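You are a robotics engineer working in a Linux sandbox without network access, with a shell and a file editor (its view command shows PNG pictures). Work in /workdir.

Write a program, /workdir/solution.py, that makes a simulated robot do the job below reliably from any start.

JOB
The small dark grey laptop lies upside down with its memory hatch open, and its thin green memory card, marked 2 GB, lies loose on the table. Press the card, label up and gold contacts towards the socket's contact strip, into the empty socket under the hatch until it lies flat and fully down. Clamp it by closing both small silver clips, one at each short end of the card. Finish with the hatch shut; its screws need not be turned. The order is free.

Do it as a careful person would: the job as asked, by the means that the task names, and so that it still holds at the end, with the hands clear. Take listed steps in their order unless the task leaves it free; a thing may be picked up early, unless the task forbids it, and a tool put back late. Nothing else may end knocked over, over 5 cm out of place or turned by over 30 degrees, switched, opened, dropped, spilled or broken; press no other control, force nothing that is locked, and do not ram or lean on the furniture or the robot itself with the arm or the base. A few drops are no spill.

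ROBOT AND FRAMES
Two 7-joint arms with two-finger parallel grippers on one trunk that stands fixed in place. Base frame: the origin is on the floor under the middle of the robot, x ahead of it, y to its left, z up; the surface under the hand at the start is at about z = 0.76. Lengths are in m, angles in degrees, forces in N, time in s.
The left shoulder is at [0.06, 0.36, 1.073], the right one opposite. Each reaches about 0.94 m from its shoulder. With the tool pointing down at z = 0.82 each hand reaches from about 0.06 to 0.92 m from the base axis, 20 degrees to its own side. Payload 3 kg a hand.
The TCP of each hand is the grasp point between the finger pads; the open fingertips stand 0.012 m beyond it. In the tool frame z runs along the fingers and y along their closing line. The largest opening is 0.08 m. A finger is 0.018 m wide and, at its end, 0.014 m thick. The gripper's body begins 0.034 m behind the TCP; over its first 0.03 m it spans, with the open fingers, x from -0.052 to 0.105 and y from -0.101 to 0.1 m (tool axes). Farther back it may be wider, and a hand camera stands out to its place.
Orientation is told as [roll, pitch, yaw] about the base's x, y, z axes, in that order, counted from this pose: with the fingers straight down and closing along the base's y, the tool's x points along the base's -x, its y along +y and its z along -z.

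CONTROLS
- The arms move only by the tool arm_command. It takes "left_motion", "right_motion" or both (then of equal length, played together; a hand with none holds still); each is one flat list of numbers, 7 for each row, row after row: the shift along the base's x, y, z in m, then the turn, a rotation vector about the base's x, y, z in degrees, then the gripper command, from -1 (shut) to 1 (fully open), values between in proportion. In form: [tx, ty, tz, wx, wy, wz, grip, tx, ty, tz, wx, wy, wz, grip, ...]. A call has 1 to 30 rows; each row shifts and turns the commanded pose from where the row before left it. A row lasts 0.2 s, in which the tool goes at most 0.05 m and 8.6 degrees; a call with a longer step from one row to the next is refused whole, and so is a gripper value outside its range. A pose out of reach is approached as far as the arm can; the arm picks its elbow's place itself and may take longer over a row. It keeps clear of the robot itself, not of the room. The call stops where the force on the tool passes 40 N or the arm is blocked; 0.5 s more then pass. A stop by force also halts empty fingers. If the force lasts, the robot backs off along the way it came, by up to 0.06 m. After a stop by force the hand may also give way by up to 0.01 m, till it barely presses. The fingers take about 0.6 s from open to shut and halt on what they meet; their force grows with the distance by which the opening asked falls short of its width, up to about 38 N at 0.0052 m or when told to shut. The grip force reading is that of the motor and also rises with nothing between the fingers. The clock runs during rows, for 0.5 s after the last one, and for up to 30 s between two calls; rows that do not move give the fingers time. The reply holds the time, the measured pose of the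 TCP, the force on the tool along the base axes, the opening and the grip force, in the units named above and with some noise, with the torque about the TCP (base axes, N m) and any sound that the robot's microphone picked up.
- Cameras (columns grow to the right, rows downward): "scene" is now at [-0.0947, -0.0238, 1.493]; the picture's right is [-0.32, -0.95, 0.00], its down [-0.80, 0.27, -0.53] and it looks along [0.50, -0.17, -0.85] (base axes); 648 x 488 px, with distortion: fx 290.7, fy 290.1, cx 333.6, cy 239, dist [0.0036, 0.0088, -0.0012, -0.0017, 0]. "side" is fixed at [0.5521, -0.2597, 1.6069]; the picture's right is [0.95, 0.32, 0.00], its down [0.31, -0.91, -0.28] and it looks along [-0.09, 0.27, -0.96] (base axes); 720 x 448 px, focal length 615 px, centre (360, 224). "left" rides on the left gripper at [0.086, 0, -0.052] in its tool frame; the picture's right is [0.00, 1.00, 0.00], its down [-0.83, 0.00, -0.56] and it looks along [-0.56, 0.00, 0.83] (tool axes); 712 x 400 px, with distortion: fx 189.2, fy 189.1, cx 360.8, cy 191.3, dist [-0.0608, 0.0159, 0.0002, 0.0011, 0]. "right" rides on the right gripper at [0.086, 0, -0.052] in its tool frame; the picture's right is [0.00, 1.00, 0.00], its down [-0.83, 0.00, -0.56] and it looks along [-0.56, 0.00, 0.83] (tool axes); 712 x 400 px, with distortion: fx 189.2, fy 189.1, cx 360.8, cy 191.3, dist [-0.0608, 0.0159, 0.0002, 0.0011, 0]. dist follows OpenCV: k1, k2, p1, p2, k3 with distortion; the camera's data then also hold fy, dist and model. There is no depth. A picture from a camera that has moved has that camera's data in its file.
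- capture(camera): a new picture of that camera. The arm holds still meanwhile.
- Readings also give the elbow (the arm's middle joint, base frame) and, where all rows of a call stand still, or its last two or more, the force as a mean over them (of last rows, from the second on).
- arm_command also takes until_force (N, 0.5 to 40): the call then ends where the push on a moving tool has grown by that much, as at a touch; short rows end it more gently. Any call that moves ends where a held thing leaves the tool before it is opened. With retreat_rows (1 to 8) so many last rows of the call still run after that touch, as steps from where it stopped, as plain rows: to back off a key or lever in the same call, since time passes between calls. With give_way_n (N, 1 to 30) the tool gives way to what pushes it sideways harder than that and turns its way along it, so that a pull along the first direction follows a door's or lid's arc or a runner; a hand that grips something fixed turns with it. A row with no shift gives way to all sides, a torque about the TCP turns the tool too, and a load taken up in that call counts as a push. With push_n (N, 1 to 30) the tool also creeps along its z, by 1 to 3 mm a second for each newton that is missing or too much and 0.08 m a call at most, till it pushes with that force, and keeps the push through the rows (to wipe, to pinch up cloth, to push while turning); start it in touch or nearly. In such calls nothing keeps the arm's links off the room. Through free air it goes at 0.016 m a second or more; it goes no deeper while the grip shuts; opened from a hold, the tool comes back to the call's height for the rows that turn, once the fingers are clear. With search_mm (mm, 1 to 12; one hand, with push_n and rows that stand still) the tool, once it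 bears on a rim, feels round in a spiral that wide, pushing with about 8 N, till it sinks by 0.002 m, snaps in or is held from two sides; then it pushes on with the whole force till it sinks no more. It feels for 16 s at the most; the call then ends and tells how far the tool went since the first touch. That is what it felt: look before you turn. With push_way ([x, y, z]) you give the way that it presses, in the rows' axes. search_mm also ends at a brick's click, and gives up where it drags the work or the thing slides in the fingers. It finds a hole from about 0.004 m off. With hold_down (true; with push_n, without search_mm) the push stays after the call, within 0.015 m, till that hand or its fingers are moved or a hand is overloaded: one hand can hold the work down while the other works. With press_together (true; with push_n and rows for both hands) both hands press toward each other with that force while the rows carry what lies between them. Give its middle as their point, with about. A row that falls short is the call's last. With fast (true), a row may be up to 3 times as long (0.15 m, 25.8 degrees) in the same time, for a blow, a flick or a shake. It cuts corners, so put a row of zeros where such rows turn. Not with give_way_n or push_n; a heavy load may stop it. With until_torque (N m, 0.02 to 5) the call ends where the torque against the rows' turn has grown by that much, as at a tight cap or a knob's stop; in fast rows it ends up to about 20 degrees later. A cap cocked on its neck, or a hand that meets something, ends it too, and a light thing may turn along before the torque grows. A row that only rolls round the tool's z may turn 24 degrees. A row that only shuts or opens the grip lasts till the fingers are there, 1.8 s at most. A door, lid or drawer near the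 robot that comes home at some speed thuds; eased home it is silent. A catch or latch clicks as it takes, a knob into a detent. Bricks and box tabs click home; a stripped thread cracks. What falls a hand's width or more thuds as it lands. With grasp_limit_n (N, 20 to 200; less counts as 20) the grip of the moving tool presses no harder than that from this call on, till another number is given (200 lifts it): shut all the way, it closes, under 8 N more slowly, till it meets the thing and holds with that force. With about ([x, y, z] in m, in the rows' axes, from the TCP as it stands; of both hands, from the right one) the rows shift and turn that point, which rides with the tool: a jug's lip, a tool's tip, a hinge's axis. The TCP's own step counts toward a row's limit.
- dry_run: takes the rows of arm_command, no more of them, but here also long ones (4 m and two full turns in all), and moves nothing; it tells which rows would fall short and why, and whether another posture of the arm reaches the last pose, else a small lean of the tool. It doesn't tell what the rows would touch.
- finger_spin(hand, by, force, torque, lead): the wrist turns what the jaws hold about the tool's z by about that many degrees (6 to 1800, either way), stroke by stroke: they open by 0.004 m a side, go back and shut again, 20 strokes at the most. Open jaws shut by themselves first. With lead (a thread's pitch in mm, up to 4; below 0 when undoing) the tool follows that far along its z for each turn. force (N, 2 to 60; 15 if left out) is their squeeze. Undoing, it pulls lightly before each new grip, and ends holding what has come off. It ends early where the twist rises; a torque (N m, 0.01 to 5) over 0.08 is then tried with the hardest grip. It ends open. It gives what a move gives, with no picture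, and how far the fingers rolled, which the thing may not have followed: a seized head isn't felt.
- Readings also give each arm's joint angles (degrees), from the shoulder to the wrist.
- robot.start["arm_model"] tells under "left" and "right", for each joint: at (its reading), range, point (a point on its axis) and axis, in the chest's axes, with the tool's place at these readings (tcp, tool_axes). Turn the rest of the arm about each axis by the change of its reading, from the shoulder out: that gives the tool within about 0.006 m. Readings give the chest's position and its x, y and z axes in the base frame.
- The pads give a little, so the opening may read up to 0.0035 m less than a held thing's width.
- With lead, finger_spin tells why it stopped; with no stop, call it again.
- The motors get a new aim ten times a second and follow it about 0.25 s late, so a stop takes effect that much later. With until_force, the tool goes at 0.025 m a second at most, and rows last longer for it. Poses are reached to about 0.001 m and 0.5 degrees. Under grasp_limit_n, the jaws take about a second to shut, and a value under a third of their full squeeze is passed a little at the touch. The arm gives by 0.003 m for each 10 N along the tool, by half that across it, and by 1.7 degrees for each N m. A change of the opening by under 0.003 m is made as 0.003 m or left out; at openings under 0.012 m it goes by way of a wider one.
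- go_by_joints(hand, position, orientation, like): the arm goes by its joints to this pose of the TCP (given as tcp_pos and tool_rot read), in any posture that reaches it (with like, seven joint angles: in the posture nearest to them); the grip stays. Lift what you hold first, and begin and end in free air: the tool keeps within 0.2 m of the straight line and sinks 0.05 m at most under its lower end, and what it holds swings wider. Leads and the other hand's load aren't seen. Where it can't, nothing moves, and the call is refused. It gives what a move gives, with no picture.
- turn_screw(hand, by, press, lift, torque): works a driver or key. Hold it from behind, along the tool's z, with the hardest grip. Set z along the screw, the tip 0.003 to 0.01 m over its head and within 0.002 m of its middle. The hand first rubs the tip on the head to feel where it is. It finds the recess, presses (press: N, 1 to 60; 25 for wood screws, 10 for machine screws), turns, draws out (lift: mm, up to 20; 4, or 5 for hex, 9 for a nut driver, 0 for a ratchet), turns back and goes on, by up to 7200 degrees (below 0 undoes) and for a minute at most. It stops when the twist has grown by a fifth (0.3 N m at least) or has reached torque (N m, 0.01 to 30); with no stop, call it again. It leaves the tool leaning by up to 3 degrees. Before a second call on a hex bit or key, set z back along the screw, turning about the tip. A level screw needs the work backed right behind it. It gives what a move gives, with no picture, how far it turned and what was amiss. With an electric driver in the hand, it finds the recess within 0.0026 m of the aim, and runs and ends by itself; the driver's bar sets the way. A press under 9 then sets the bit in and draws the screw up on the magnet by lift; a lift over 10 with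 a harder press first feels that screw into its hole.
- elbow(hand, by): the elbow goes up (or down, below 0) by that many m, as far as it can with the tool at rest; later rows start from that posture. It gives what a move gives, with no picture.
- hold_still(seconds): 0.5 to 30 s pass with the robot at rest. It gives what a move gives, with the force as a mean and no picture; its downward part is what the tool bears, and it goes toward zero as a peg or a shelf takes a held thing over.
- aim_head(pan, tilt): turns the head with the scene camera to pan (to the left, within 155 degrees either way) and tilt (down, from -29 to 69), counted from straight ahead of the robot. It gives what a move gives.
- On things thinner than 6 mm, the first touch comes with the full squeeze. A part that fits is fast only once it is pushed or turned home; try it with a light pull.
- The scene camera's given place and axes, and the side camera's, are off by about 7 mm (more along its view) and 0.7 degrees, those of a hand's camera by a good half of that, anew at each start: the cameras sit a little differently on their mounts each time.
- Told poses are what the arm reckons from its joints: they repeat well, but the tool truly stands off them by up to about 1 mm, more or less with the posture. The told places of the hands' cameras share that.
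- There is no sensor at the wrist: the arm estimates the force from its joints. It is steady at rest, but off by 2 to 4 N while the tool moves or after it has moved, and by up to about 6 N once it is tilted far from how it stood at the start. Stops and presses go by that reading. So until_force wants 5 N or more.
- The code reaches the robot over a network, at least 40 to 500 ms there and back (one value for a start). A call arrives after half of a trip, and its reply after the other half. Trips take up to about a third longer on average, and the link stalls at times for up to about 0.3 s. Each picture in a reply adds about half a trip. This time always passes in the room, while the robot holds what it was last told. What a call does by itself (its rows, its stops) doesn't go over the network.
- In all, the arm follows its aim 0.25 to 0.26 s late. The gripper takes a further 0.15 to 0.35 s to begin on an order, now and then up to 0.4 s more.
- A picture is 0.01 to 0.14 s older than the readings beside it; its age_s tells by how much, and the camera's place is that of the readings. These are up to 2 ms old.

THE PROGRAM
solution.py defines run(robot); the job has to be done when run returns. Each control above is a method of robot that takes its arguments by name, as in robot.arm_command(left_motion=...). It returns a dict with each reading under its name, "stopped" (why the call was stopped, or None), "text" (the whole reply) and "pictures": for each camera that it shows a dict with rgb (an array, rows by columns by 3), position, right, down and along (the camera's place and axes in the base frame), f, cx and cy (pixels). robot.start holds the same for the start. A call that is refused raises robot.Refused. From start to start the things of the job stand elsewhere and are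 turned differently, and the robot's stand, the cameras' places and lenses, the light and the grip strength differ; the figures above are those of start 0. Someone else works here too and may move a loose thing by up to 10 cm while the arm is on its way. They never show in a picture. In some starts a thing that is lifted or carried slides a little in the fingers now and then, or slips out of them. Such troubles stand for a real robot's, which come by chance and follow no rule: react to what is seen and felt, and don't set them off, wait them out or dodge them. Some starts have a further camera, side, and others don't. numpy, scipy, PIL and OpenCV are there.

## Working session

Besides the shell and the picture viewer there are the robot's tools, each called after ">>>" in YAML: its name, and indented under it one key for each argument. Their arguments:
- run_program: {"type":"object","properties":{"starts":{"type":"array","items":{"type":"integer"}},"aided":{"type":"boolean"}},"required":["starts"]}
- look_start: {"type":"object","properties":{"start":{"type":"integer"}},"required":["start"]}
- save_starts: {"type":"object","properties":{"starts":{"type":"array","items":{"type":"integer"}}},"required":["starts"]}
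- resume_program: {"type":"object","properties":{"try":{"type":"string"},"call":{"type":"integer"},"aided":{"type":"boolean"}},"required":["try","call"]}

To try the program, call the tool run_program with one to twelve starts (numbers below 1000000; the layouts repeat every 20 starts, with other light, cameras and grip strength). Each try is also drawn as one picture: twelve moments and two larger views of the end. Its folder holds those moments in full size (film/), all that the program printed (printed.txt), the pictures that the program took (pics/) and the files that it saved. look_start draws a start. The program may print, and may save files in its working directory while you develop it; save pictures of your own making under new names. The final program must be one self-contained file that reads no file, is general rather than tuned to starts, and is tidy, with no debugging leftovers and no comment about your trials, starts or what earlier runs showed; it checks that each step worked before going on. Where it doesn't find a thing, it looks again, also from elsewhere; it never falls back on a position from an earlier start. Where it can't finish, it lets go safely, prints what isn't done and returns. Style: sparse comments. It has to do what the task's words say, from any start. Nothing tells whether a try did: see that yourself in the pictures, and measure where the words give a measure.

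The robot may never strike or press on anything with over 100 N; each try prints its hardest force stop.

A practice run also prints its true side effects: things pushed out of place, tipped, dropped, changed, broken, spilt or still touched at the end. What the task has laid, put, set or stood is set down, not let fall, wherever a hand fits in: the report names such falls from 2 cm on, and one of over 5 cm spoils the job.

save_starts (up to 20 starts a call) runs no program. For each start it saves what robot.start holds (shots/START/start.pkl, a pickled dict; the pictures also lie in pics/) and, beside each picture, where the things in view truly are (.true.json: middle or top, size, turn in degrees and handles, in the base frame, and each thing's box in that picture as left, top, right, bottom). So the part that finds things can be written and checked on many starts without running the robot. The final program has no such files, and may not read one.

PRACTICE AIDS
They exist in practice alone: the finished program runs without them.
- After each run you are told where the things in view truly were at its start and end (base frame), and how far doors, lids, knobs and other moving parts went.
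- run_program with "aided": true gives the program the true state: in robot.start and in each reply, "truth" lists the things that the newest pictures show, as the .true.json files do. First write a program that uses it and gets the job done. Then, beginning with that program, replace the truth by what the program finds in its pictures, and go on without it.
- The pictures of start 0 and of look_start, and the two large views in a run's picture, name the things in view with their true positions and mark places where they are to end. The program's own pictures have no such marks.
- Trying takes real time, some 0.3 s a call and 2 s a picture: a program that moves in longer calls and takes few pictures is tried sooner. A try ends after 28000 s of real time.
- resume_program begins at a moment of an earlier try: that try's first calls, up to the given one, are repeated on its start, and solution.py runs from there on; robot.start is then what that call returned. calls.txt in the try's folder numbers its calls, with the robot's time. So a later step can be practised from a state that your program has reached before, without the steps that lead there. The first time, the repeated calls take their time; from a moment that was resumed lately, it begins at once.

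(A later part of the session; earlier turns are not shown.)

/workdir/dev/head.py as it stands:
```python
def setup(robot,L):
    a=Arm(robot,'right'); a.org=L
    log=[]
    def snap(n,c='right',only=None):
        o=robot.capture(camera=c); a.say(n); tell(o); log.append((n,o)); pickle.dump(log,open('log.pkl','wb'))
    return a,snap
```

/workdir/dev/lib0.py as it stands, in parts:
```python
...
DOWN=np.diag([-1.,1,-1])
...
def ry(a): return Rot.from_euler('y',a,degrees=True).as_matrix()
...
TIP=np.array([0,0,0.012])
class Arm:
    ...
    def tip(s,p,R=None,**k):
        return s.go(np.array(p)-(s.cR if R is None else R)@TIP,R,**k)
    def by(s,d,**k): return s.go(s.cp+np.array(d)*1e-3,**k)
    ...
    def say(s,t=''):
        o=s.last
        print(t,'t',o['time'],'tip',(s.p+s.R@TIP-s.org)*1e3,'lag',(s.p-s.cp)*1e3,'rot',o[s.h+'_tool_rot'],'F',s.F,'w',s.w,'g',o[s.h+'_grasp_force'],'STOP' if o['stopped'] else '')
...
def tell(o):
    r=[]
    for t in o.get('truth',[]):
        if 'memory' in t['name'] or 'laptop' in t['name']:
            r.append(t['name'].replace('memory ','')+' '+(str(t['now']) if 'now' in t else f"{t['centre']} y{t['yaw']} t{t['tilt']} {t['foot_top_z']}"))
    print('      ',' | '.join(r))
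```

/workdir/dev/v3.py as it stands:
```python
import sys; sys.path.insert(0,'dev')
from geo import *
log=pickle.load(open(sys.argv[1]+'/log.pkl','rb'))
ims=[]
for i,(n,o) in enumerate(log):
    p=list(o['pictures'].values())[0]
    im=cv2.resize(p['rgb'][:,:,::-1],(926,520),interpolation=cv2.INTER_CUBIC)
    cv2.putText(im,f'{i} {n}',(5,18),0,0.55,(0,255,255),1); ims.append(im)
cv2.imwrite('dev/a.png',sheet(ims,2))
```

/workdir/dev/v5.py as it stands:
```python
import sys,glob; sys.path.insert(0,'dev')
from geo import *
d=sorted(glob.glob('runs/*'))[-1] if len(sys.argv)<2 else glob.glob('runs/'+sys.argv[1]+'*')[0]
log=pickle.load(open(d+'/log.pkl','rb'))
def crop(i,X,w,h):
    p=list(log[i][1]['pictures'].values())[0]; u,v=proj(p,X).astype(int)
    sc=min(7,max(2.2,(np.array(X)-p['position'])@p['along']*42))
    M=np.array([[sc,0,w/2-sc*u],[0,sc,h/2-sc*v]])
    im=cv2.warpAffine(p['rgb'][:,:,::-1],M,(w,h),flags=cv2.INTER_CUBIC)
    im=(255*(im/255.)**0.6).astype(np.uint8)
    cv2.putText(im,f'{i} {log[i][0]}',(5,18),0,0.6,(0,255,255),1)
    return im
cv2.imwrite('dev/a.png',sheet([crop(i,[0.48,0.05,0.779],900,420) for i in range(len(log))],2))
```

>>> resume_program:
  try: "008_start7"
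  call: 71
  aided: true

```text
start 7: the program ran to its end; ended at 112 s after 31 calls; force stops 0; side effects: none; picture: runs/009_start7/film.png
truly, at the start (base frame, m): small laptop middle [0.47, 0.05, 0.773], turned 90.0 degrees; right memory clip middle [0.472, 0.09, 0.782], turned to 65.0 degrees (shut 0.0, open 65.0); memory hatch middle [0.425, 0.05, 0.825], turned to 118.2 degrees (shut 0.0, open 120.0); pliers middle [0.697, -0.067, 0.768], turned 100.0 degrees; drinking glass middle [0.58, 0.51, 0.815], turned 90.0 degrees; kitchen scale middle [0.37, 0.33, 0.769], turned -90.0 degrees; spray bottle middle [0.88, -0.15, 0.895], turned 120.0 degrees; water beaker middle [0.71, 0.52, 0.825], turned 90.0 degrees; memory module middle [0.31, 0.1, 0.762], turned 90.0 degrees; microfibre cloth middle [0.799, 0.251, 0.763], its own corners [[0.976, 0.094, 0.763], [0.955, 0.417, 0.764], [0.632, 0.402, 0.763], [0.653, 0.08, 0.765]], 100% lying open; kitchen scale tare button middle [0.284, 0.275, 0.779], slid to -0.0 (shut 0.0, open 0.002)
truly, at the end (base frame, m): small laptop middle [0.47, 0.049, 0.773], turned 90.0 degrees; left memory clip middle [0.472, 0.01, 0.782], turned to 65.0 degrees (shut 0.0, open 65.0); right memory clip middle [0.472, 0.085, 0.784], turned to -0.0 degrees (shut 0.0, open 65.0); memory hatch middle [0.424, 0.049, 0.825], turned to 119.1 degrees (shut 0.0, open 120.0); memory module middle [0.48, 0.049, 0.782], turned 90.0 degrees; right hatch screw middle [0.408, 0.089, 0.849], turned to 0.0 degrees (shut 0.0, open 1440.0); left hatch screw middle [0.408, 0.009, 0.849], turned to 0.0 degrees (shut 0.0, open 1440.0); pliers middle [0.697, -0.067, 0.768], turned 100.0 degrees; kitchen scale tare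 button middle [0.284, 0.275, 0.779], slid to -0.0 (shut 0.0, open 0.002); kitchen scale middle [0.37, 0.33, 0.769], turned -90.0 degrees; drinking glass middle [0.58, 0.51, 0.815], turned 90.0 degrees; microfibre cloth middle [0.799, 0.251, 0.763], its own corners [[0.976, 0.094, 0.763], [0.955, 0.417, 0.764], [0.632, 0.402, 0.763], [0.653, 0.08, 0.765]], 100% lying open; water beaker middle [0.71, 0.52, 0.825], turned 90.0 degrees; parts bin middle [0.55, 0.73, 0.797], turned 160.0 degrees
truly, parts that move: right memory clip turns from 0 (shut) to 65 (open) degrees: 65 at the start, -0 to 65 on the way, -0 at the end; memory hatch turns from 0 (shut) to 120 (open) degrees: 118.2 at the start, 118.2 to 119.1 on the way, 119.1 at the end; kitchen scale tare button slides from 0 (shut) to 2 (open) mm: -0 at the start, -0 to -0 on the way, -0 at the end; left memory clip turns from 0 (shut) to 65 (open) degrees: 65 at the start, 65 to 65 on the way, 65 at the end; spray bottle trigger turns from 0 (shut) to 20 (open) degrees: -0 at the start, -0 to -0 on the way, -0 at the end; right hatch screw turns from 0 (shut) to 1440 (open) degrees: 0 at the start, 0 to 0 on the way, 0 at the end; left hatch screw turns from 0 (shut) to 1440 (open) degrees: 0 at the start, 0 to 0 on the way, 0 at the end
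t clip 11.5 | hatch 119.0 | module [0.48, 0.049, 0.782] y90.0 t0 [0.781, 0.784]
push t 102.8 tip [-3.69 13.94 29.  ] lag [-0.71  0.    0.19] rot [-0.2, 14.9, 0.3] F [-1.7  1.7 -1.4] w 0.04 g 0.1 
       small laptop [0.47, 0.049, 0.773] y90.0 t0 [0.76, 0.786] | left clip 65.0 | hatch 119.0 | module [0.48, 0.049, 0.782] y90.0 t0 [0.781, 0.784]
push t 104.0 tip [-3.49 12.74 29.3 ] lag [-0.51 -0.2   0.49] rot [-0.2, 14.9, 0.3] F [-1.6  2.3 -1.5] w 0.04 g 0.3 
       small laptop [0.47, 0.049, 0.773] y90.0 t0 [0.76, 0.786] | left clip 65.0 | hatch 119.0 | module [0.48, 0.049, 0.782] y90.0 t0 [0.781, 0.784]
   >> heard: click
push t 105.1 tip [-3.49 11.74 28.8 ] lag [-0.51 -0.2  -0.01] rot [-0.2, 14.9, 0.3] F [-0.9  2.3 -1.4] w 0.04 g 0.0 
       small laptop [0.47, 0.049, 0.773] y90.0 t0 [0.76, 0.786] | left clip 65.0 | hatch 119.1 | module [0.48, 0.049, 0.782] y90.0 t0 [0.781, 0.784]
push t 106.1 tip [-3.19 10.94 28.8 ] lag [-0.21  0.   -0.01] rot [-0.2, 14.9, 0.3] F [-1.3  2.1 -1.7] w 0.04 g 0.1 
       small laptop [0.47, 0.049, 0.773] y90.0 t0 [0.76, 0.786] | left clip 65.0 | hatch 119.1 | module [0.48, 0.049, 0.782] y90.0 t0 [0.781, 0.784]
push t 107.1 tip [-2.99 10.04 28.8 ] lag [-0.01  0.1  -0.01] rot [-0.2, 14.9, 0.3] F [-2.1  1.2 -0.9] w 0.04 g 0.1 
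       small laptop [0.47, 0.049, 0.773] y90.0 t0 [0.76, 0.786] | left clip 65.0 | hatch 119.1 | module [0.48, 0.049, 0.782] y90.0 t0 [0.781, 0.784]
push t 107.1 tip [-2.99 10.04 28.8 ] lag [-0.01  0.1  -0.01] rot [-0.2, 14.9, 0.3] F [-2.1  1.2 -0.9] w 0.04 g 0.1 
       small laptop [0.47, 0.049, 0.773] y90.0 t0 [0.76, 0.786] | left clip 65.0 | hatch 119.1 | module [0.48, 0.049, 0.782] y90.0 t0 [0.781, 0.784]
push t 108.4 tip [-3.59  8.84 28.9 ] lag [-0.61 -0.1   0.09] rot [-0.2, 14.9, 0.3] F [-2.4  1.2 -0.2] w 0.04 g 0.0 
       small laptop [0.47, 0.049, 0.773] y90.0 t0 [0.76, 0.786] | left clip 65.0 | hatch 119.1 | module [0.48, 0.049, 0.782] y90.0 t0 [0.781, 0.784]
push t 109.4 tip [-3.49  7.74 28.8 ] lag [-0.51 -0.2  -0.01] rot [-0.2, 14.9, 0.3] F [-2.1  1.8  0.1] w 0.04 g 0.0 
       small laptop [0.47, 0.049, 0.773] y90.0 t0 [0.76, 0.786] | left clip 65.0 | hatch 119.1 | module [0.48, 0.049, 0.782] y90.0 t0 [0.781, 0.784]
up t 111.9 tip [-3.49  7.82 43.9 ] lag [-0.51 -0.1   0.09] rot [-0.3, 14.9, 0.3] F [-1.7 -0.4 -0.7] w 0.04 g 0.0 
       small laptop [0.47, 0.049, 0.773] y90.0 t0 [0.76, 0.786] | left clip 65.0 | right clip -0.0 | hatch 119.1 | module [0.48, 0.049, 0.782] y90.0 t0 [0.781, 0.784]
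```

```bash
cd /workdir; cat runs/009*/printed.txt; python3 dev/v5.py
```

```text
above t 84.5 tip [-2.93 26.04 33.21] lag [ 0.09  0.   -0.79] rot [0.2, 15.1, 0.0] F [-2.4 -1.2  1.1] w 0.04 g 0.1 
       small laptop [0.47, 0.049, 0.773] y90.0 t0 [0.76, 0.786] | left clip 65.0 | right clip 65.0 | hatch 118.7 | module [0.48, 0.049, 0.782] y90.0 t0 [0.781, 0.784]
   >> stopped in row 17 (right hand): touch
touch t 88.7 tip [-2.83 25.87 28.51] lag [0. 0. 0.] rot [0.3, 15.1, -0.1] F [-2.  -1.   0.6] w 0.04 g 0.1 STOP
       small laptop [0.47, 0.049, 0.773] y90.0 t0 [0.76, 0.786] | left clip 65.0 | right clip 65.0 | hatch 118.7 | module [0.48, 0.049, 0.782] y90.0 t0 [0.781, 0.784]
push t 90.8 tip [-3.61 24.84 28.71] lag [-0.61 -0.1  -0.11] rot [-0.2, 15.0, 0.3] F [-1.9 -0.5 -1.2] w 0.04 g 0.0 
       small laptop [0.47, 0.049, 0.773] y90.0 t0 [0.76, 0.786] | left clip 65.0 | right clip 65.0 | hatch 118.8 | module [0.48, 0.049, 0.782] y90.0 t0 [0.781, 0.784]
push t 91.9 tip [-3.39 23.94 28.7 ] lag [-0.41  0.   -0.11] rot [-0.2, 14.9, 0.3] F [-1.7  0.2 -0.8] w 0.04 g 0.1 
       small laptop [0.47, 0.049, 0.773] y90.0 t0 [0.76, 0.786] | left clip 65.0 | right clip 65.0 | hatch 118.8 | module [0.48, 0.049, 0.782] y90.0 t0 [0.781, 0.784]
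push t 92.9 tip [-3.29 22.64 28.9 ] lag [-0.31 -0.3   0.09] rot [-0.2, 14.9, 0.3] F [-1.8  0.2 -0.6] w 0.04 g 0.0 
       small laptop [0.47, 0.049, 0.773] y90.0 t0 [0.76, 0.786] | left clip 65.0 | right clip 65.0 | hatch 118.8 | module [0.48, 0.049, 0.782] y90.0 t0 [0.781, 0.784]
push t 94.0 tip [-2.79 21.94 28.9 ] lag [0.19 0.   0.09] rot [-0.2, 14.9, 0.3] F [-2.   0.5 -1.3] w 0.04 g 0.0 
       small laptop [0.47, 0.049, 0.773] y90.0 t0 [0.76, 0.786] | left clip 65.0 | right clip 65.0 | hatch 118.8 | module [0.48, 0.049, 0.782] y90.0 t0 [0.781, 0.784]
push t 94.0 tip [-2.79 21.94 28.9 ] lag [0.19 0.   0.09] rot [-0.2, 14.9, 0.3] F [-2.   0.5 -1.3] w 0.04 g 0.0 
       small laptop [0.47, 0.049, 0.773] y90.0 t0 [0.76, 0.786] | left clip 65.0 | right clip 65.0 | hatch 118.8 | module [0.48, 0.049, 0.782] y90.0 t0 [0.781, 0.784]
push t 95.2 tip [-3.69 20.54 28.8 ] lag [-0.71 -0.4  -0.01] rot [-0.2, 14.9, 0.3] F [-0.3  0.2 -1.4] w 0.04 g 0.2 
       small laptop [0.47, 0.049, 0.773] y90.0 t0 [0.76, 0.786] | left clip 65.0 | right clip 65.0 | hatch 118.8 | module [0.48, 0.049, 0.782] y90.0 t0 [0.781, 0.784]
push t 96.3 tip [-3.29 19.54 29.  ] lag [-0.31 -0.4   0.19] rot [-0.2, 14.9, 0.3] F [-0.5  1.1 -1.3] w 0.04 g 0.7 
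       small laptop [0.47, 0.049, 0.773] y90.0 t0 [0.76, 0.786] | left clip 65.0 | right clip 65.0 | hatch 118.9 | module [0.48, 0.049, 0.782] y90.0 t0 [0.781, 0.784]
push t 97.3 tip [-3.19 18.84 29.2 ] lag [-0.21 -0.1   0.39] rot [-0.2, 14.9, 0.3] F [-0.7  1.4 -1.4] w 0.04 g 0.1 
       small laptop [0.47, 0.049, 0.773] y90.0 t0 [0.76, 0.786] | left clip 65.0 | right clip 55.3 | hatch 118.9 | module [0.48, 0.049, 0.782] y90.0 t0 [0.781, 0.784]
push t 98.3 tip [-2.69 17.84 29.1 ] lag [ 0.29 -0.1   0.29] rot [-0.2, 14.9, 0.3] F [-1.7  1.6 -1. ] w 0.04 g 0.3 
       small laptop [0.47, 0.049, 0.773] y90.0 t0 [0.76, 0.786] | left clip 65.0 | right clip 45.4 | hatch 118.9 | module [0.48, 0.049, 0.782] y90.0 t0 [0.781, 0.784]
push t 98.3 tip [-2.69 17.84 29.1 ] lag [ 0.29 -0.1   0.29] rot [-0.2, 14.9, 0.3] F [-1.7  1.6 -1. ] w 0.04 g 0.3 
       small laptop [0.47, 0.049, 0.773] y90.0 t0 [0.76, 0.786] | left clip 65.0 | right clip 45.3 | hatch 118.9 | module [0.48, 0.049, 0.782] y90.0 t0 [0.781, 0.784]
push t 99.6 tip [-3.39 16.74 29.5 ] lag [-0.41 -0.2   0.69] rot [-0.2, 14.9, 0.3] F [-1.2  1.3 -0.7] w 0.04 g 0.3 
       small laptop [0.47, 0.049, 0.773] y90.0 t0 [0.76, 0.786] | left clip 65.0 | right clip 36.5 | hatch 118.9 | module [0.48, 0.049, 0.782] y90.0 t0 [0.781, 0.784]
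push t 100.7 tip [-3.19 16.26 29.2 ] lag [-0.21  0.3   0.39] rot [-0.1, 14.9, 0.4] F [-1.9  1.6  0.6] w 0.04 g 0.6 
       small laptop [0.47, 0.049, 0.773] y90.0 t0 [0.76, 0.786] | left clip 65.0 | right clip 28.8 | hatch 119.0 | module [0.48, 0.049, 0.782] y90.0 t0 [0.781, 0.784]
push t 101.7 tip [-2.99 15.14 28.9 ] lag [-0.01  0.2   0.09] rot [-0.2, 14.9, 0.3] F [-2.3  1.4  0.1] w 0.04 g 0.1 
       small laptop [0.47, 0.049, 0.773] y90.0 t0 [0.76, 0.786] | left clip 65.0 | right clip 14.0 | hatch 119.0 | module [0.48, 0.049, 0.782] y90.0 t0 [0.781, 0.784]
push t 102.8 tip [-3.69 13.94 29.  ] lag [-0.71  0.    0.19] rot [-0.2, 14.9, 0.3] F [-1.7  1.7 -1.4] w 0.04 g 0.1 
       small laptop [0.47, 0.049, 0.773] y90.0 t0 [0.76, 0.786] | left clip 65.0 | right clip 11.5 | hatch 119.0 | module [0.48, 0.049, 0.782] y90.0 t0 [0.781, 0.784]
push t 102.8 tip [-3.69 13.94 29.  ] lag [-0.71  0.    0.19] rot [-0.2, 14.9, 0.3] F [-1.7  1.7 -1.4] w 0.04 g 0.1 
       small laptop [0.47, 0.049, 0.773] y90.0 t0 [0.76, 0.786] | left clip 65.0 | hatch 119.0 | module [0.48, 0.049, 0.782] y90.0 t0 [0.781, 0.784]
push t 104.0 tip [-3.49 12.74 29.3 ] lag [-0.51 -0.2   0.49] rot [-0.2, 14.9, 0.3] F [-1.6  2.3 -1.5] w 0.04 g 0.3 
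       small laptop [0.47, 0.049, 0.773] y90.0 t0 [0.76, 0.786] | left clip 65.0 | hatch 119.0 | module [0.48, 0.049, 0.782] y90.0 t0 [0.781, 0.784]
   >> heard: click
push t 105.1 tip [-3.49 11.74 28.8 ] lag [-0.51 -0.2  -0.01] rot [-0.2, 14.9, 0.3] F [-0.9  2.3 -1.4] w 0.04 g 0.0 
       small laptop [0.47, 0.049, 0.773] y90.0 t0 [0.76, 0.786] | left clip 65.0 | hatch 119.1 | module [0.48, 0.049, 0.782] y90.0 t0 [0.781, 0.784]
push t 106.1 tip [-3.19 10.94 28.8 ] lag [-0.21  0.   -0.01] rot [-0.2, 14.9, 0.3] F [-1.3  2.1 -1.7] w 0.04 g 0.1 
       small laptop [0.47, 0.049, 0.773] y90.0 t0 [0.76, 0.786] | left clip 65.0 | hatch 119.1 | module [0.48, 0.049, 0.782] y90.0 t0 [0.781, 0.784]
push t 107.1 tip [-2.99 10.04 28.8 ] lag [-0.01  0.1  -0.01] rot [-0.2, 14.9, 0.3] F [-2.1  1.2 -0.9] w 0.04 g 0.1 
       small laptop [0.47, 0.049, 0.773] y90.0 t0 [0.76, 0.786] | left clip 65.0 | hatch 119.1 | module [0.48, 0.049, 0.782] y90.0 t0 [0.781, 0.784]
push t 107.1 tip [-2.99 10.04 28.8 ] lag [-0.01  0.1  -0.01] rot [-0.2, 14.9, 0.3] F [-2.1  1.2 -0.9] w 0.04 g 0.1 
       small laptop [0.47, 0.049, 0.773] y90.0 t0 [0.76, 0.786] | left clip 65.0 | hatch 119.1 | module [0.48, 0.049, 0.782] y90.0 t0 [0.781, 0.784]
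push t 108.4 tip [-3.59  8.84 28.9 ] lag [-0.61 -0.1   0.09] rot [-0.2, 14.9, 0.3] F [-2.4  1.2 -0.2] w 0.04 g 0.0 
       small laptop [0.47, 0.049, 0.773] y90.0 t0 [0.76, 0.786] | left clip 65.0 | hatch 119.1 | module [0.48, 0.049, 0.782] y90.0 t0 [0.781, 0.784]
push t 109.4 tip [-3.49  7.74 28.8 ] lag [-0.51 -0.2  -0.01] rot [-0.2, 14.9, 0.3] F [-2.1  1.8  0.1] w 0.04 g 0.0 
       small laptop [0.47, 0.049, 0.773] y90.0 t0 [0.76, 0.786] | left clip 65.0 | hatch 119.1 | module [0.48, 0.049, 0.782] y90.0 t0 [0.781, 0.784]
up t 111.9 tip [-3.49  7.82 43.9 ] lag [-0.51 -0.1   0.09] rot [-0.3, 14.9, 0.3] F [-1.7 -0.4 -0.7] w 0.04 g 0.0 
       small laptop [0.47, 0.049, 0.773] y90.0 t0 [0.76, 0.786] | left clip 65.0 | right clip -0.0 | hatch 119.1 | module [0.48, 0.049, 0.782] y90.0 t0 [0.781, 0.784]
```

View /workdir/dev/a.png

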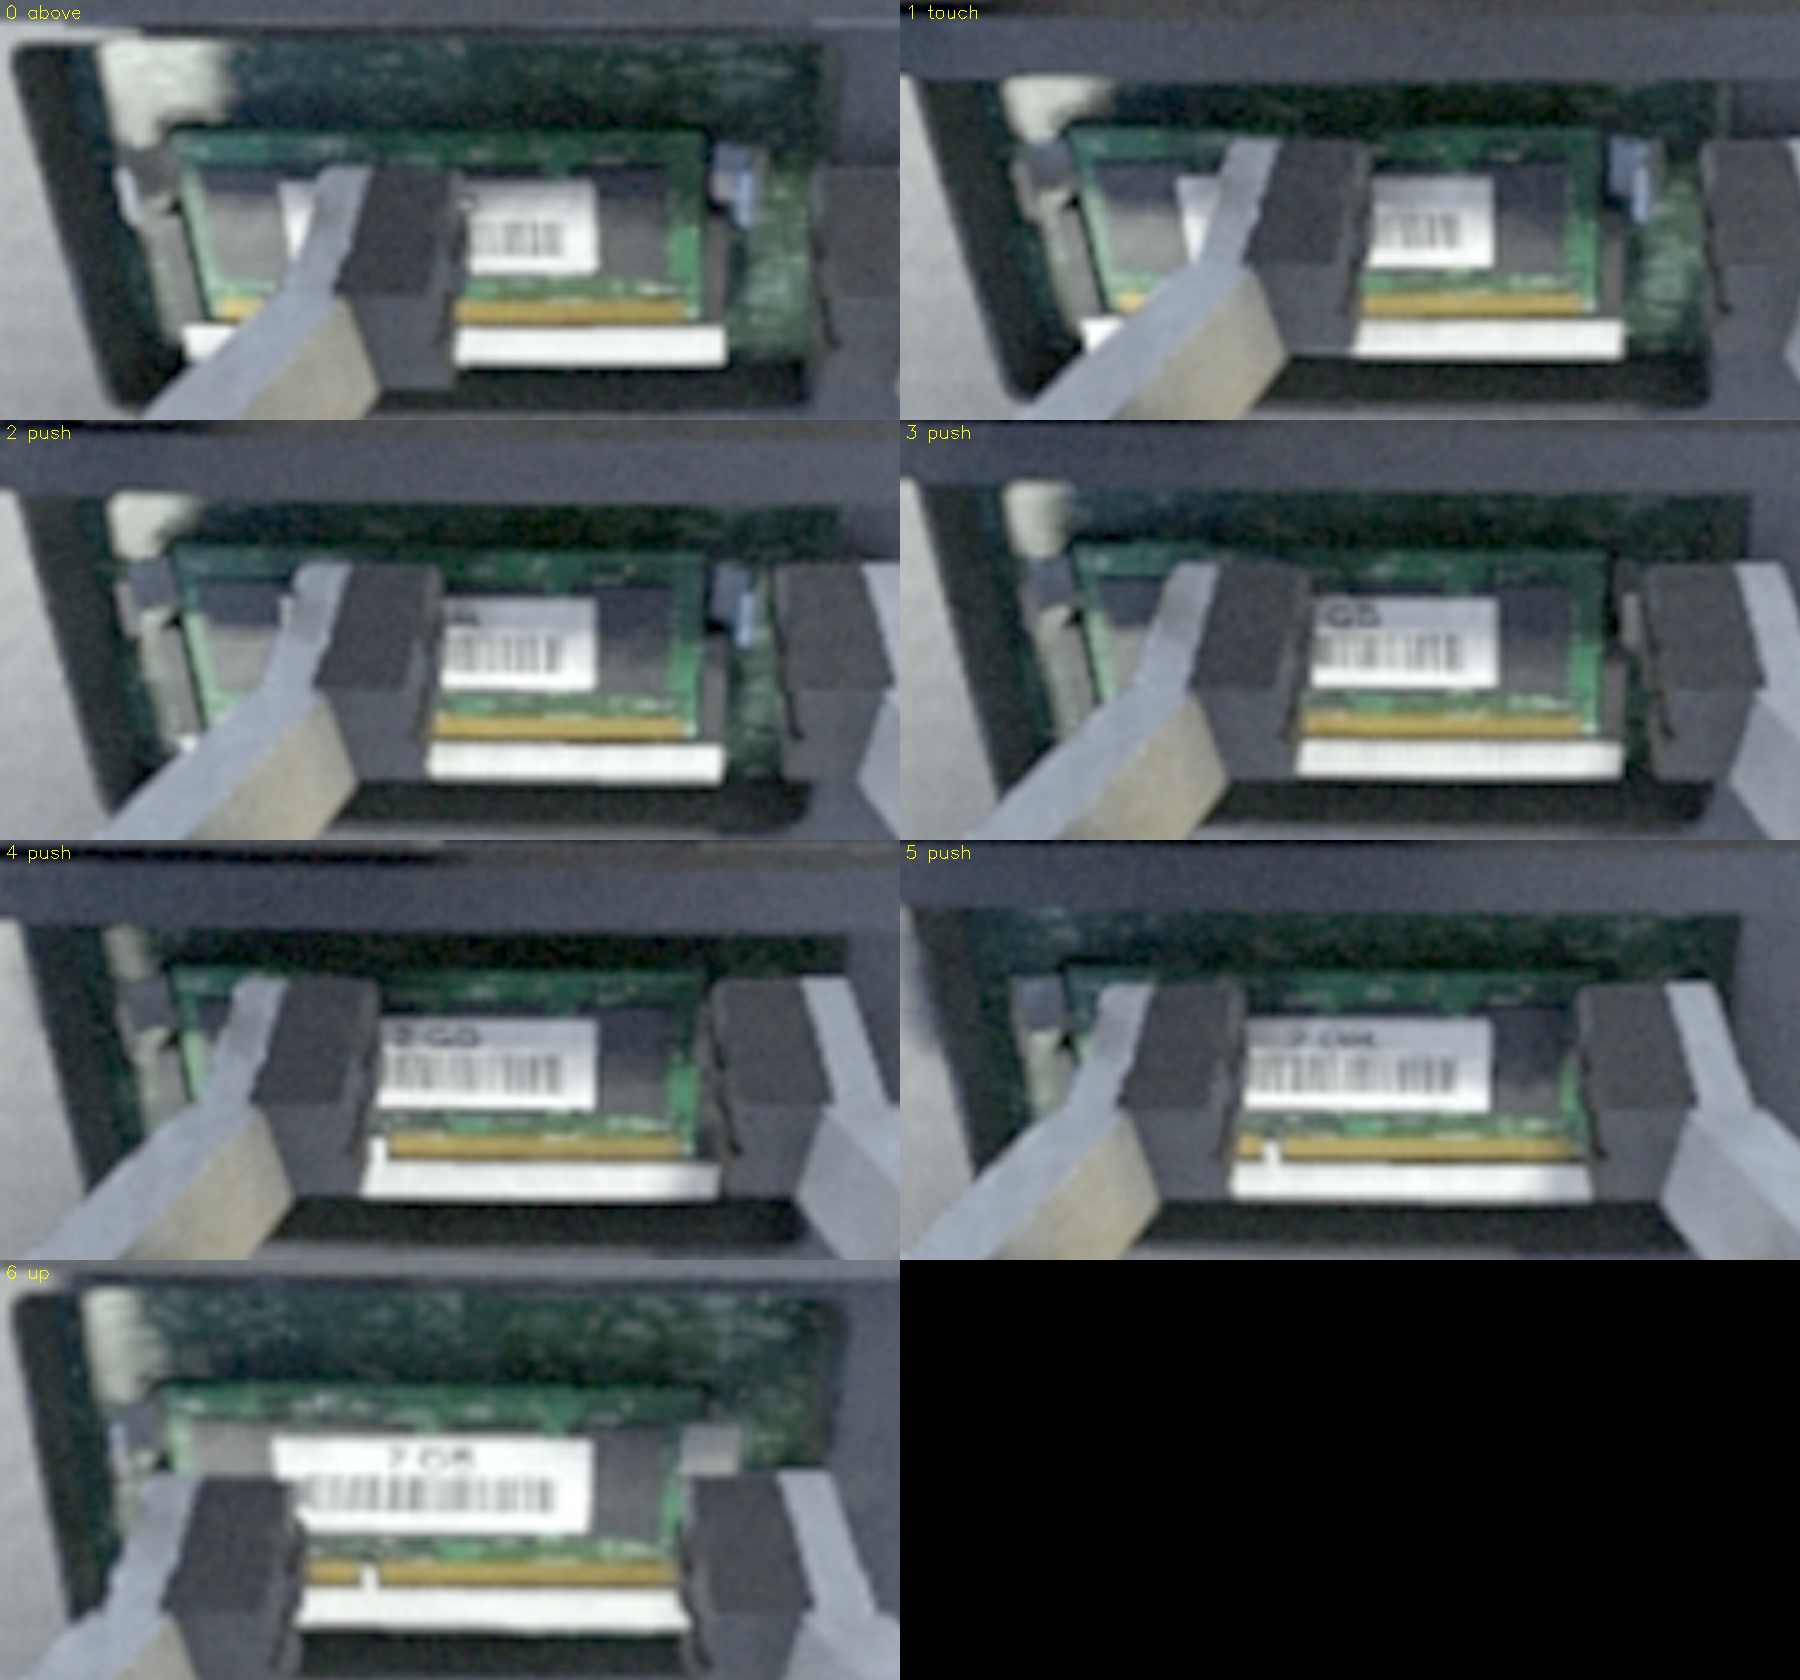

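```bash
cd /workdir; tail -1 runs/009*/calls.txt
cat > dev/e9.py <<'E'
def run(robot):
    L=np.array([0.47,0.0495,0.76])
    a,snap=setup(robot,L)
    R=ry(20)@DOWN
    a.tip(L+[-0.003,-0.026,0.034],R,tail=1); snap('above')
    o=a.by([0,0,-10],step=0.0005,until_force=5); a.say('touch')
    z=(a.p+a.R@TIP)[2]-0.76
    a.tip(L+[-0.003,-0.026,z+0.0002],R)
    o=a.by([0,16,0],step=0.001,tail=1); snap('swept'); print({k:v for k,v in o.items() if not k.startswith(('left','right','truth','text'))})
    a.by([0,0,15],step=0.003,tail=3); snap('up')
    a.tip(L+[0.03,0,0.10],R)
    a.tip(L+[0.10,0,0.08],DOWN)
    a.tip(L+[0.10,0,0.038],DOWN,tail=1); snap('top')
    a.tip(L+[0.10,0,0.15],DOWN,grip=0.05)
    a.tip(L+[-0.10,0,0.15],DOWN)
    a.tip(L+[-0.10,0,0.08],DOWN); snap('behind')
    P=L+[-0.025,0,0.027]
    for ang in range(125,-1,-8):
        t=np.radians(ang); r=0.060
        e=P+r*np.array([np.cos(t),0,np.sin(t)])+0.003*np.array([-np.sin(t),0,np.cos(t)])
        if ang>90: e[0]=min(e[0],P[0]+0.08*np.cos(t)-0.003)
        a.tip(e-[0.009,0,0],DOWN,step=0.004); a.say(ang); tell(a.last)
    snap('low')
    a.by([0,0,-12],step=0.0005,until_force=5); snap('touch')
    for i in range(5):
        a.by([0,0,-1],tail=3); a.say('press'); tell(a.last)
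    a.by([0,0,40],step=0.01,tail=3); snap('up')
    a.tip(L+[0.07,0,0.08],DOWN); snap('end')
E
cat dev/lib0.py dev/head.py dev/e9.py > solution.py
```

```text
102 112.0 s capture
```

>>> resume_program:
  try: "009_start7"
  call: 102
  aided: true

```text
start 7: the program ran to its end; ended at 168 s after 44 calls; force stops 0; side effects: none; picture: runs/010_start7/film.png
truly, at the start (base frame, m): small laptop middle [0.47, 0.05, 0.773], turned 90.0 degrees; right memory clip middle [0.472, 0.09, 0.782], turned to 65.0 degrees (shut 0.0, open 65.0); memory hatch middle [0.425, 0.05, 0.825], turned to 118.2 degrees (shut 0.0, open 120.0); pliers middle [0.697, -0.067, 0.768], turned 100.0 degrees; drinking glass middle [0.58, 0.51, 0.815], turned 90.0 degrees; kitchen scale middle [0.37, 0.33, 0.769], turned -90.0 degrees; spray bottle middle [0.88, -0.15, 0.895], turned 120.0 degrees; water beaker middle [0.71, 0.52, 0.825], turned 90.0 degrees; memory module middle [0.31, 0.1, 0.762], turned 90.0 degrees; microfibre cloth middle [0.799, 0.251, 0.763], its own corners [[0.976, 0.094, 0.763], [0.955, 0.417, 0.764], [0.632, 0.402, 0.763], [0.653, 0.08, 0.765]], 100% lying open; kitchen scale tare button middle [0.284, 0.275, 0.779], slid to -0.0 (shut 0.0, open 0.002)
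truly, at the end (base frame, m): small laptop middle [0.47, 0.049, 0.773], turned 90.0 degrees; memory hatch middle [0.488, 0.049, 0.788], turned to 1.1 degrees (shut 0.0, open 120.0); left hatch screw middle [0.517, 0.009, 0.791], turned to 0.0 degrees (shut 0.0, open 1440.0); right hatch screw middle [0.517, 0.089, 0.791], turned to 0.0 degrees (shut 0.0, open 1440.0); memory module middle [0.48, 0.049, 0.782], turned 90.0 degrees; pliers middle [0.697, -0.067, 0.768], turned 100.0 degrees; kitchen scale middle [0.37, 0.33, 0.769], turned -90.0 degrees; microfibre cloth middle [0.799, 0.251, 0.763], its own corners [[0.976, 0.094, 0.763], [0.955, 0.417, 0.764], [0.632, 0.402, 0.763], [0.653, 0.08, 0.765]], 100% lying open; drinking glass middle [0.58, 0.51, 0.815], turned 90.0 degrees; kitchen scale tare button middle [0.284, 0.275, 0.779], slid to -0.0 (shut 0.0, open 0.002); spray bottle middle [0.88, -0.15, 0.895], turned 120.0 degrees; water beaker middle [0.71, 0.52, 0.825], turned 90.0 degrees; parts bin middle [0.55, 0.73, 0.797], turned 160.0 degrees
truly, parts that move: right memory clip turns from 0 (shut) to 65 (open) degrees: 65 at the start, -0 to 65 on the way, -0 at the end; memory hatch turns from 0 (shut) to 120 (open) degrees: 118.2 at the start, 1.1 to 119.2 on the way, 1.1 at the end; kitchen scale tare button slides from 0 (shut) to 2 (open) mm: -0 at the start, -0 to -0 on the way, -0 at the end; left memory clip turns from 0 (shut) to 65 (open) degrees: 65 at the start, 14 to 65 on the way, 14.2 at the end; spray bottle trigger turns from 0 (shut) to 20 (open) degrees: -0 at the start, -0 to -0 on the way, -0 at the end; right hatch screw turns from 0 (shut) to 1440 (open) degrees: 0 at the start, 0 to 0 on the way, 0 at the end; left hatch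 screw turns from 0 (shut) to 1440 (open) degrees: 0 at the start, 0 to 0 on the way, 0 at the end
4.7 | module [0.48, 0.049, 0.782] y90.0 t0 [0.781, 0.784]
5 t 153.2 tip [25.58 -0.88 35.5 ] lag [ 0.09 -0.9   0.28] rot [0.1, 0.1, 0.3] F [-3.8  0.   0.7] w 0.043 g 0.1 
       small laptop [0.47, 0.049, 0.773] y90.0 t0 [0.76, 0.786] | hatch 6.2 | module [0.48, 0.049, 0.782] y90.0 t0 [0.781, 0.784]
low t 153.2 tip [25.58 -0.88 35.5 ] lag [ 0.09 -0.9   0.28] rot [0.1, 0.1, 0.3] F [-3.8  0.   0.7] w 0.043 g 0.1 
       small laptop [0.47, 0.049, 0.773] y90.0 t0 [0.76, 0.786] | hatch 6.2 | module [0.48, 0.049, 0.782] y90.0 t0 [0.781, 0.784]
   >> stopped in row 15 (right hand): touch
touch t 157.1 tip [25.58 -0.38 29.6 ] lag [0. 0. 0.] rot [0.1, 0.1, 0.2] F [-2.6  1.6  3.1] w 0.043 g 0.1 STOP
       small laptop [0.47, 0.049, 0.773] y90.0 t0 [0.76, 0.786] | hatch 1.1 | module [0.48, 0.049, 0.782] y90.0 t0 [0.781, 0.784]
press t 158.8 tip [25.58 -0.4  29.6 ] lag [0. 0. 1.] rot [0.0, 0.1, 0.2] F [-2.8  1.3  5.3] w 0.043 g 0.5 
       small laptop [0.47, 0.049, 0.773] y90.0 t0 [0.76, 0.786] | hatch 1.1 | module [0.48, 0.049, 0.782] y90.0 t0 [0.781, 0.784]
press t 160.2 tip [25.6 -0.4 29.6] lag [0. 0. 2.] rot [0.0, 0.0, 0.2] F [-3.7  0.4  7.5] w 0.043 g 0.2 
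       small laptop [0.47, 0.049, 0.773] y90.0 t0 [0.76, 0.786] | hatch 1.1 | module [0.48, 0.049, 0.782] y90.0 t0 [0.781, 0.784]
press t 161.6 tip [25.6 -0.4 29.5] lag [0.  0.  2.9] rot [0.0, 0.0, 0.2] F [-4.3 -0.3  9.9] w 0.043 g 0.2 
       small laptop [0.47, 0.049, 0.773] y90.0 t0 [0.76, 0.786] | hatch 1.1 | module [0.48, 0.049, 0.782] y90.0 t0 [0.781, 0.784]
press t 163.1 tip [25.62 -0.4  29.5 ] lag [0.  0.  3.9] rot [0.0, -0.1, 0.2] F [-5.  -1.  12.1] w 0.043 g 0.0 
       small laptop [0.47, 0.049, 0.773] y90.0 t0 [0.76, 0.786] | hatch 1.1 | module [0.48, 0.049, 0.782] y90.0 t0 [0.781, 0.784]
press t 164.5 tip [25.62 -0.4  29.5 ] lag [0.  0.  4.9] rot [0.0, -0.1, 0.2] F [-5.9 -1.8 14.2] w 0.043 g 0.4 
       small laptop [0.47, 0.049, 0.773] y90.0 t0 [0.76, 0.786] | hatch 1.1 | module [0.48, 0.049, 0.782] y90.0 t0 [0.781, 0.784]
up t 166.8 tip [25.48 -1.38 64.7 ] lag [-0.1 -1.   0.1] rot [0.1, 0.1, 0.2] F [-2.6 -0.6 -0.3] w 0.043 g 0.1 
       small laptop [0.47, 0.049, 0.773] y90.0 t0 [0.76, 0.786] | hatch 1.1 | module [0.48, 0.049, 0.782] y90.0 t0 [0.781, 0.784]
end t 168.0 tip [69.26 -0.68 80.6 ] lag [-0.7 -0.7  0.6] rot [0.1, 0.2, 0.3] F [-3.2 -0.2 -1.7] w 0.043 g 0.0 
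       small laptop [0.47, 0.049, 0.773] y90.0 t0 [0.76, 0.786] | hatch 1.1 | module [0.48, 0.049, 0.782] y90.0 t0 [0.781, 0.784]
```

```bash
cd /workdir; sed 's/small laptop.*786\] |//; s/| module.*//' runs/010*/printed.txt; python3 dev/v3.py runs/010_start7
```

```text
above t 113.2 tip [ -3.2  -26.25  33.62] lag [-0.2  -0.3  -0.38] rot [0.1, 20.0, -0.4] F [-1.  -1.7  0.6] w 0.04 g 0.0 
        left clip 65.0 | right clip -0.0 | hatch 119.1 
   >> stopped in row 14 (right hand): touch
touch t 116.8 tip [ -2.9  -25.75  29.32] lag [0. 0. 0.] rot [0.1, 20.0, -0.4] F [-2.1 -1.7  0.9] w 0.04 g 0.2 STOP
swept t 121.9 tip [ -3.5  -10.79  30.22] lag [-0.5 -0.8  0.7] rot [0.1, 20.0, 0.1] F [-4.6 -1.7  1.1] w 0.04 g 0.0 
        right clip -0.0 | hatch 119.2 
{'stopped': None, 'time': 121.9, 'chest position': [-0.0, -0.0002, 1.0731], 'chest axes': [[1.0, 0.0, 0.0], [0.0, 1.0, 0.0], [0.0, 0.0, 1.0]], 'head pan, tilt': [13.8, 60.8], 'pictures': {}}
up t 124.6 tip [ -3.3  -10.79  44.72] lag [-0.3 -0.8  0.2] rot [0.1, 20.0, 0.1] F [-2.6 -0.7 -1.7] w 0.04 g 0.0 
        left clip 14.2 | right clip -0.0 | hatch 119.2 
top t 128.3 tip [100.28  -1.48  38.  ] lag [ 0.3 -1.5  0. ] rot [0.1, 0.1, 0.2] F [-1.5 -1.7 -1.4] w 0.04 g 0.1 
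        left clip 14.2 | right clip -0.0 | hatch 119.2 
behind t 132.7 tip [-99.72  -0.68  80.3 ] lag [ 0.3 -0.7  0.3] rot [0.1, 0.1, 0.3] F [-3.6  0.6 -0.6] w 0.043 g 0.0 
        hatch 119.2 
125 t 134.6 tip [-83.32  -1.58  74.4 ] lag [-0.41 -1.6  -0.03] rot [0.1, 0.1, 0.2] F [-2.6 -0.1 -2. ] w 0.043 g 0.0 
        hatch 119.2 
117 t 135.8 tip [-73.42  -0.98  79.4 ] lag [-0.08 -1.    0.3 ] rot [0.1, 0.1, 0.2] F [-3.1  0.2 -0.9] w 0.043 g 0.0 
        hatch 118.8 
109 t 137.0 tip [-62.82  -0.78  82.8 ] lag [ 0.25 -0.8   0.05] rot [0.1, 0.1, 0.2] F [-1.1 -0.1 -0.6] w 0.043 g 0.0 
        hatch 110.1 
101 t 138.3 tip [-52.34  -1.2   85.9 ] lag [-0.04 -1.2   0.57] rot [0.0, 0.2, 0.2] F [-3.1 -0.2  0.1] w 0.043 g 0.0 
        hatch 101.8 
93 t 139.5 tip [-41.02  -1.28  86.9 ] lag [ 0.19 -1.3   0.14] rot [0.1, 0.1, 0.2] F [-3.  -0.6  1.2] w 0.043 g 0.1 
        hatch 93.1 
85 t 140.8 tip [-31.72  -0.88  87.  ] lag [ 0.06 -0.9  -0.03] rot [0.1, 0.1, 0.2] F [-3.1  0.5  0.6] w 0.043 g 0.1 
        hatch 85.7 
77 t 142.0 tip [-23.12  -0.68  86.8 ] lag [ 0.33 -0.7   0.66] rot [0.1, 0.1, 0.2] F [-4.4 -1.6 -0.4] w 0.043 g 0.0 
        hatch 78.8 
69 t 143.2 tip [-15.52  -1.38  84.2 ] lag [-0.2  -1.4   0.11] rot [0.1, 0.1, 0.2] F [-3.9 -2.3 -1.2] w 0.043 g 0.0 
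        hatch 71.0 
61 t 144.5 tip [-7.62 -0.48 81.4 ] lag [-0.06 -0.5   0.47] rot [0.1, 0.1, 0.2] F [-1.3 -1.1 -0.3] w 0.043 g 0.0 
        hatch 63.0 
53 t 145.7 tip [-0.52 -1.58 76.8 ] lag [-0.21 -1.6   0.08] rot [0.1, 0.1, 0.2] F [-1.6 -0.6 -0.1] w 0.043 g 0.2 
        hatch 54.7 
45 t 147.0 tip [ 6.28 -0.68 71.7 ] lag [-0.01 -0.7   0.15] rot [0.1, 0.1, 0.2] F [ 0.1 -0.2  0.5] w 0.043 g 0.1 
        hatch 46.6 
37 t 148.2 tip [12.38 -0.28 66.1 ] lag [ 0.29 -0.3   0.6 ] rot [0.1, 0.1, 0.2] F [-0.8  0.2 -0.8] w 0.043 g 0.1 
        hatch 38.8 
29 t 149.4 tip [16.68 -0.98 58.6 ] lag [-0.32 -1.   -0.11] rot [0.1, 0.1, 0.2] F [-2.5  0.5  1.9] w 0.043 g 0.1 
        hatch 30.4 
21 t 150.7 tip [20.78 -0.88 51.6 ] lag [-0.14 -0.9   0.3 ] rot [0.1, 0.1, 0.2] F [-2.3 -0.3  1.3] w 0.043 g 0.0 
        hatch 22.5 
13 t 151.9 tip [23.18 -1.58 44.  ] lag [-0.59 -1.6   0.58] rot [0.1, 0.1, 0.3] F [-3.5 -0.3  0.6] w 0.043 g 0.1 
        hatch 14.7 
5 t 153.2 tip [25.58 -0.88 35.5 ] lag [ 0.09 -0.9   0.28] rot [0.1, 0.1, 0.3] F [-3.8  0.   0.7] w 0.043 g 0.1 
        hatch 6.2 
low t 153.2 tip [25.58 -0.88 35.5 ] lag [ 0.09 -0.9   0.28] rot [0.1, 0.1, 0.3] F [-3.8  0.   0.7] w 0.043 g 0.1 
        hatch 6.2 
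   >> stopped in row 15 (right hand): touch
touch t 157.1 tip [25.58 -0.38 29.6 ] lag [0. 0. 0.] rot [0.1, 0.1, 0.2] F [-2.6  1.6  3.1] w 0.043 g 0.1 STOP
        hatch 1.1 
press t 158.8 tip [25.58 -0.4  29.6 ] lag [0. 0. 1.] rot [0.0, 0.1, 0.2] F [-2.8  1.3  5.3] w 0.043 g 0.5 
        hatch 1.1 
press t 160.2 tip [25.6 -0.4 29.6] lag [0. 0. 2.] rot [0.0, 0.0, 0.2] F [-3.7  0.4  7.5] w 0.043 g 0.2 
        hatch 1.1 
press t 161.6 tip [25.6 -0.4 29.5] lag [0.  0.  2.9] rot [0.0, 0.0, 0.2] F [-4.3 -0.3  9.9] w 0.043 g 0.2 
        hatch 1.1 
press t 163.1 tip [25.62 -0.4  29.5 ] lag [0.  0.  3.9] rot [0.0, -0.1, 0.2] F [-5.  -1.  12.1] w 0.043 g 0.0 
        hatch 1.1 
press t 164.5 tip [25.62 -0.4  29.5 ] lag [0.  0.  4.9] rot [0.0, -0.1, 0.2] F [-5.9 -1.8 14.2] w 0.043 g 0.4 
        hatch 1.1 
up t 166.8 tip [25.48 -1.38 64.7 ] lag [-0.1 -1.   0.1] rot [0.1, 0.1, 0.2] F [-2.6 -0.6 -0.3] w 0.043 g 0.1 
        hatch 1.1 
end t 168.0 tip [69.26 -0.68 80.6 ] lag [-0.7 -0.7  0.6] rot [0.1, 0.2, 0.3] F [-3.2 -0.2 -1.7] w 0.043 g 0.0 
        hatch 1.1 
```

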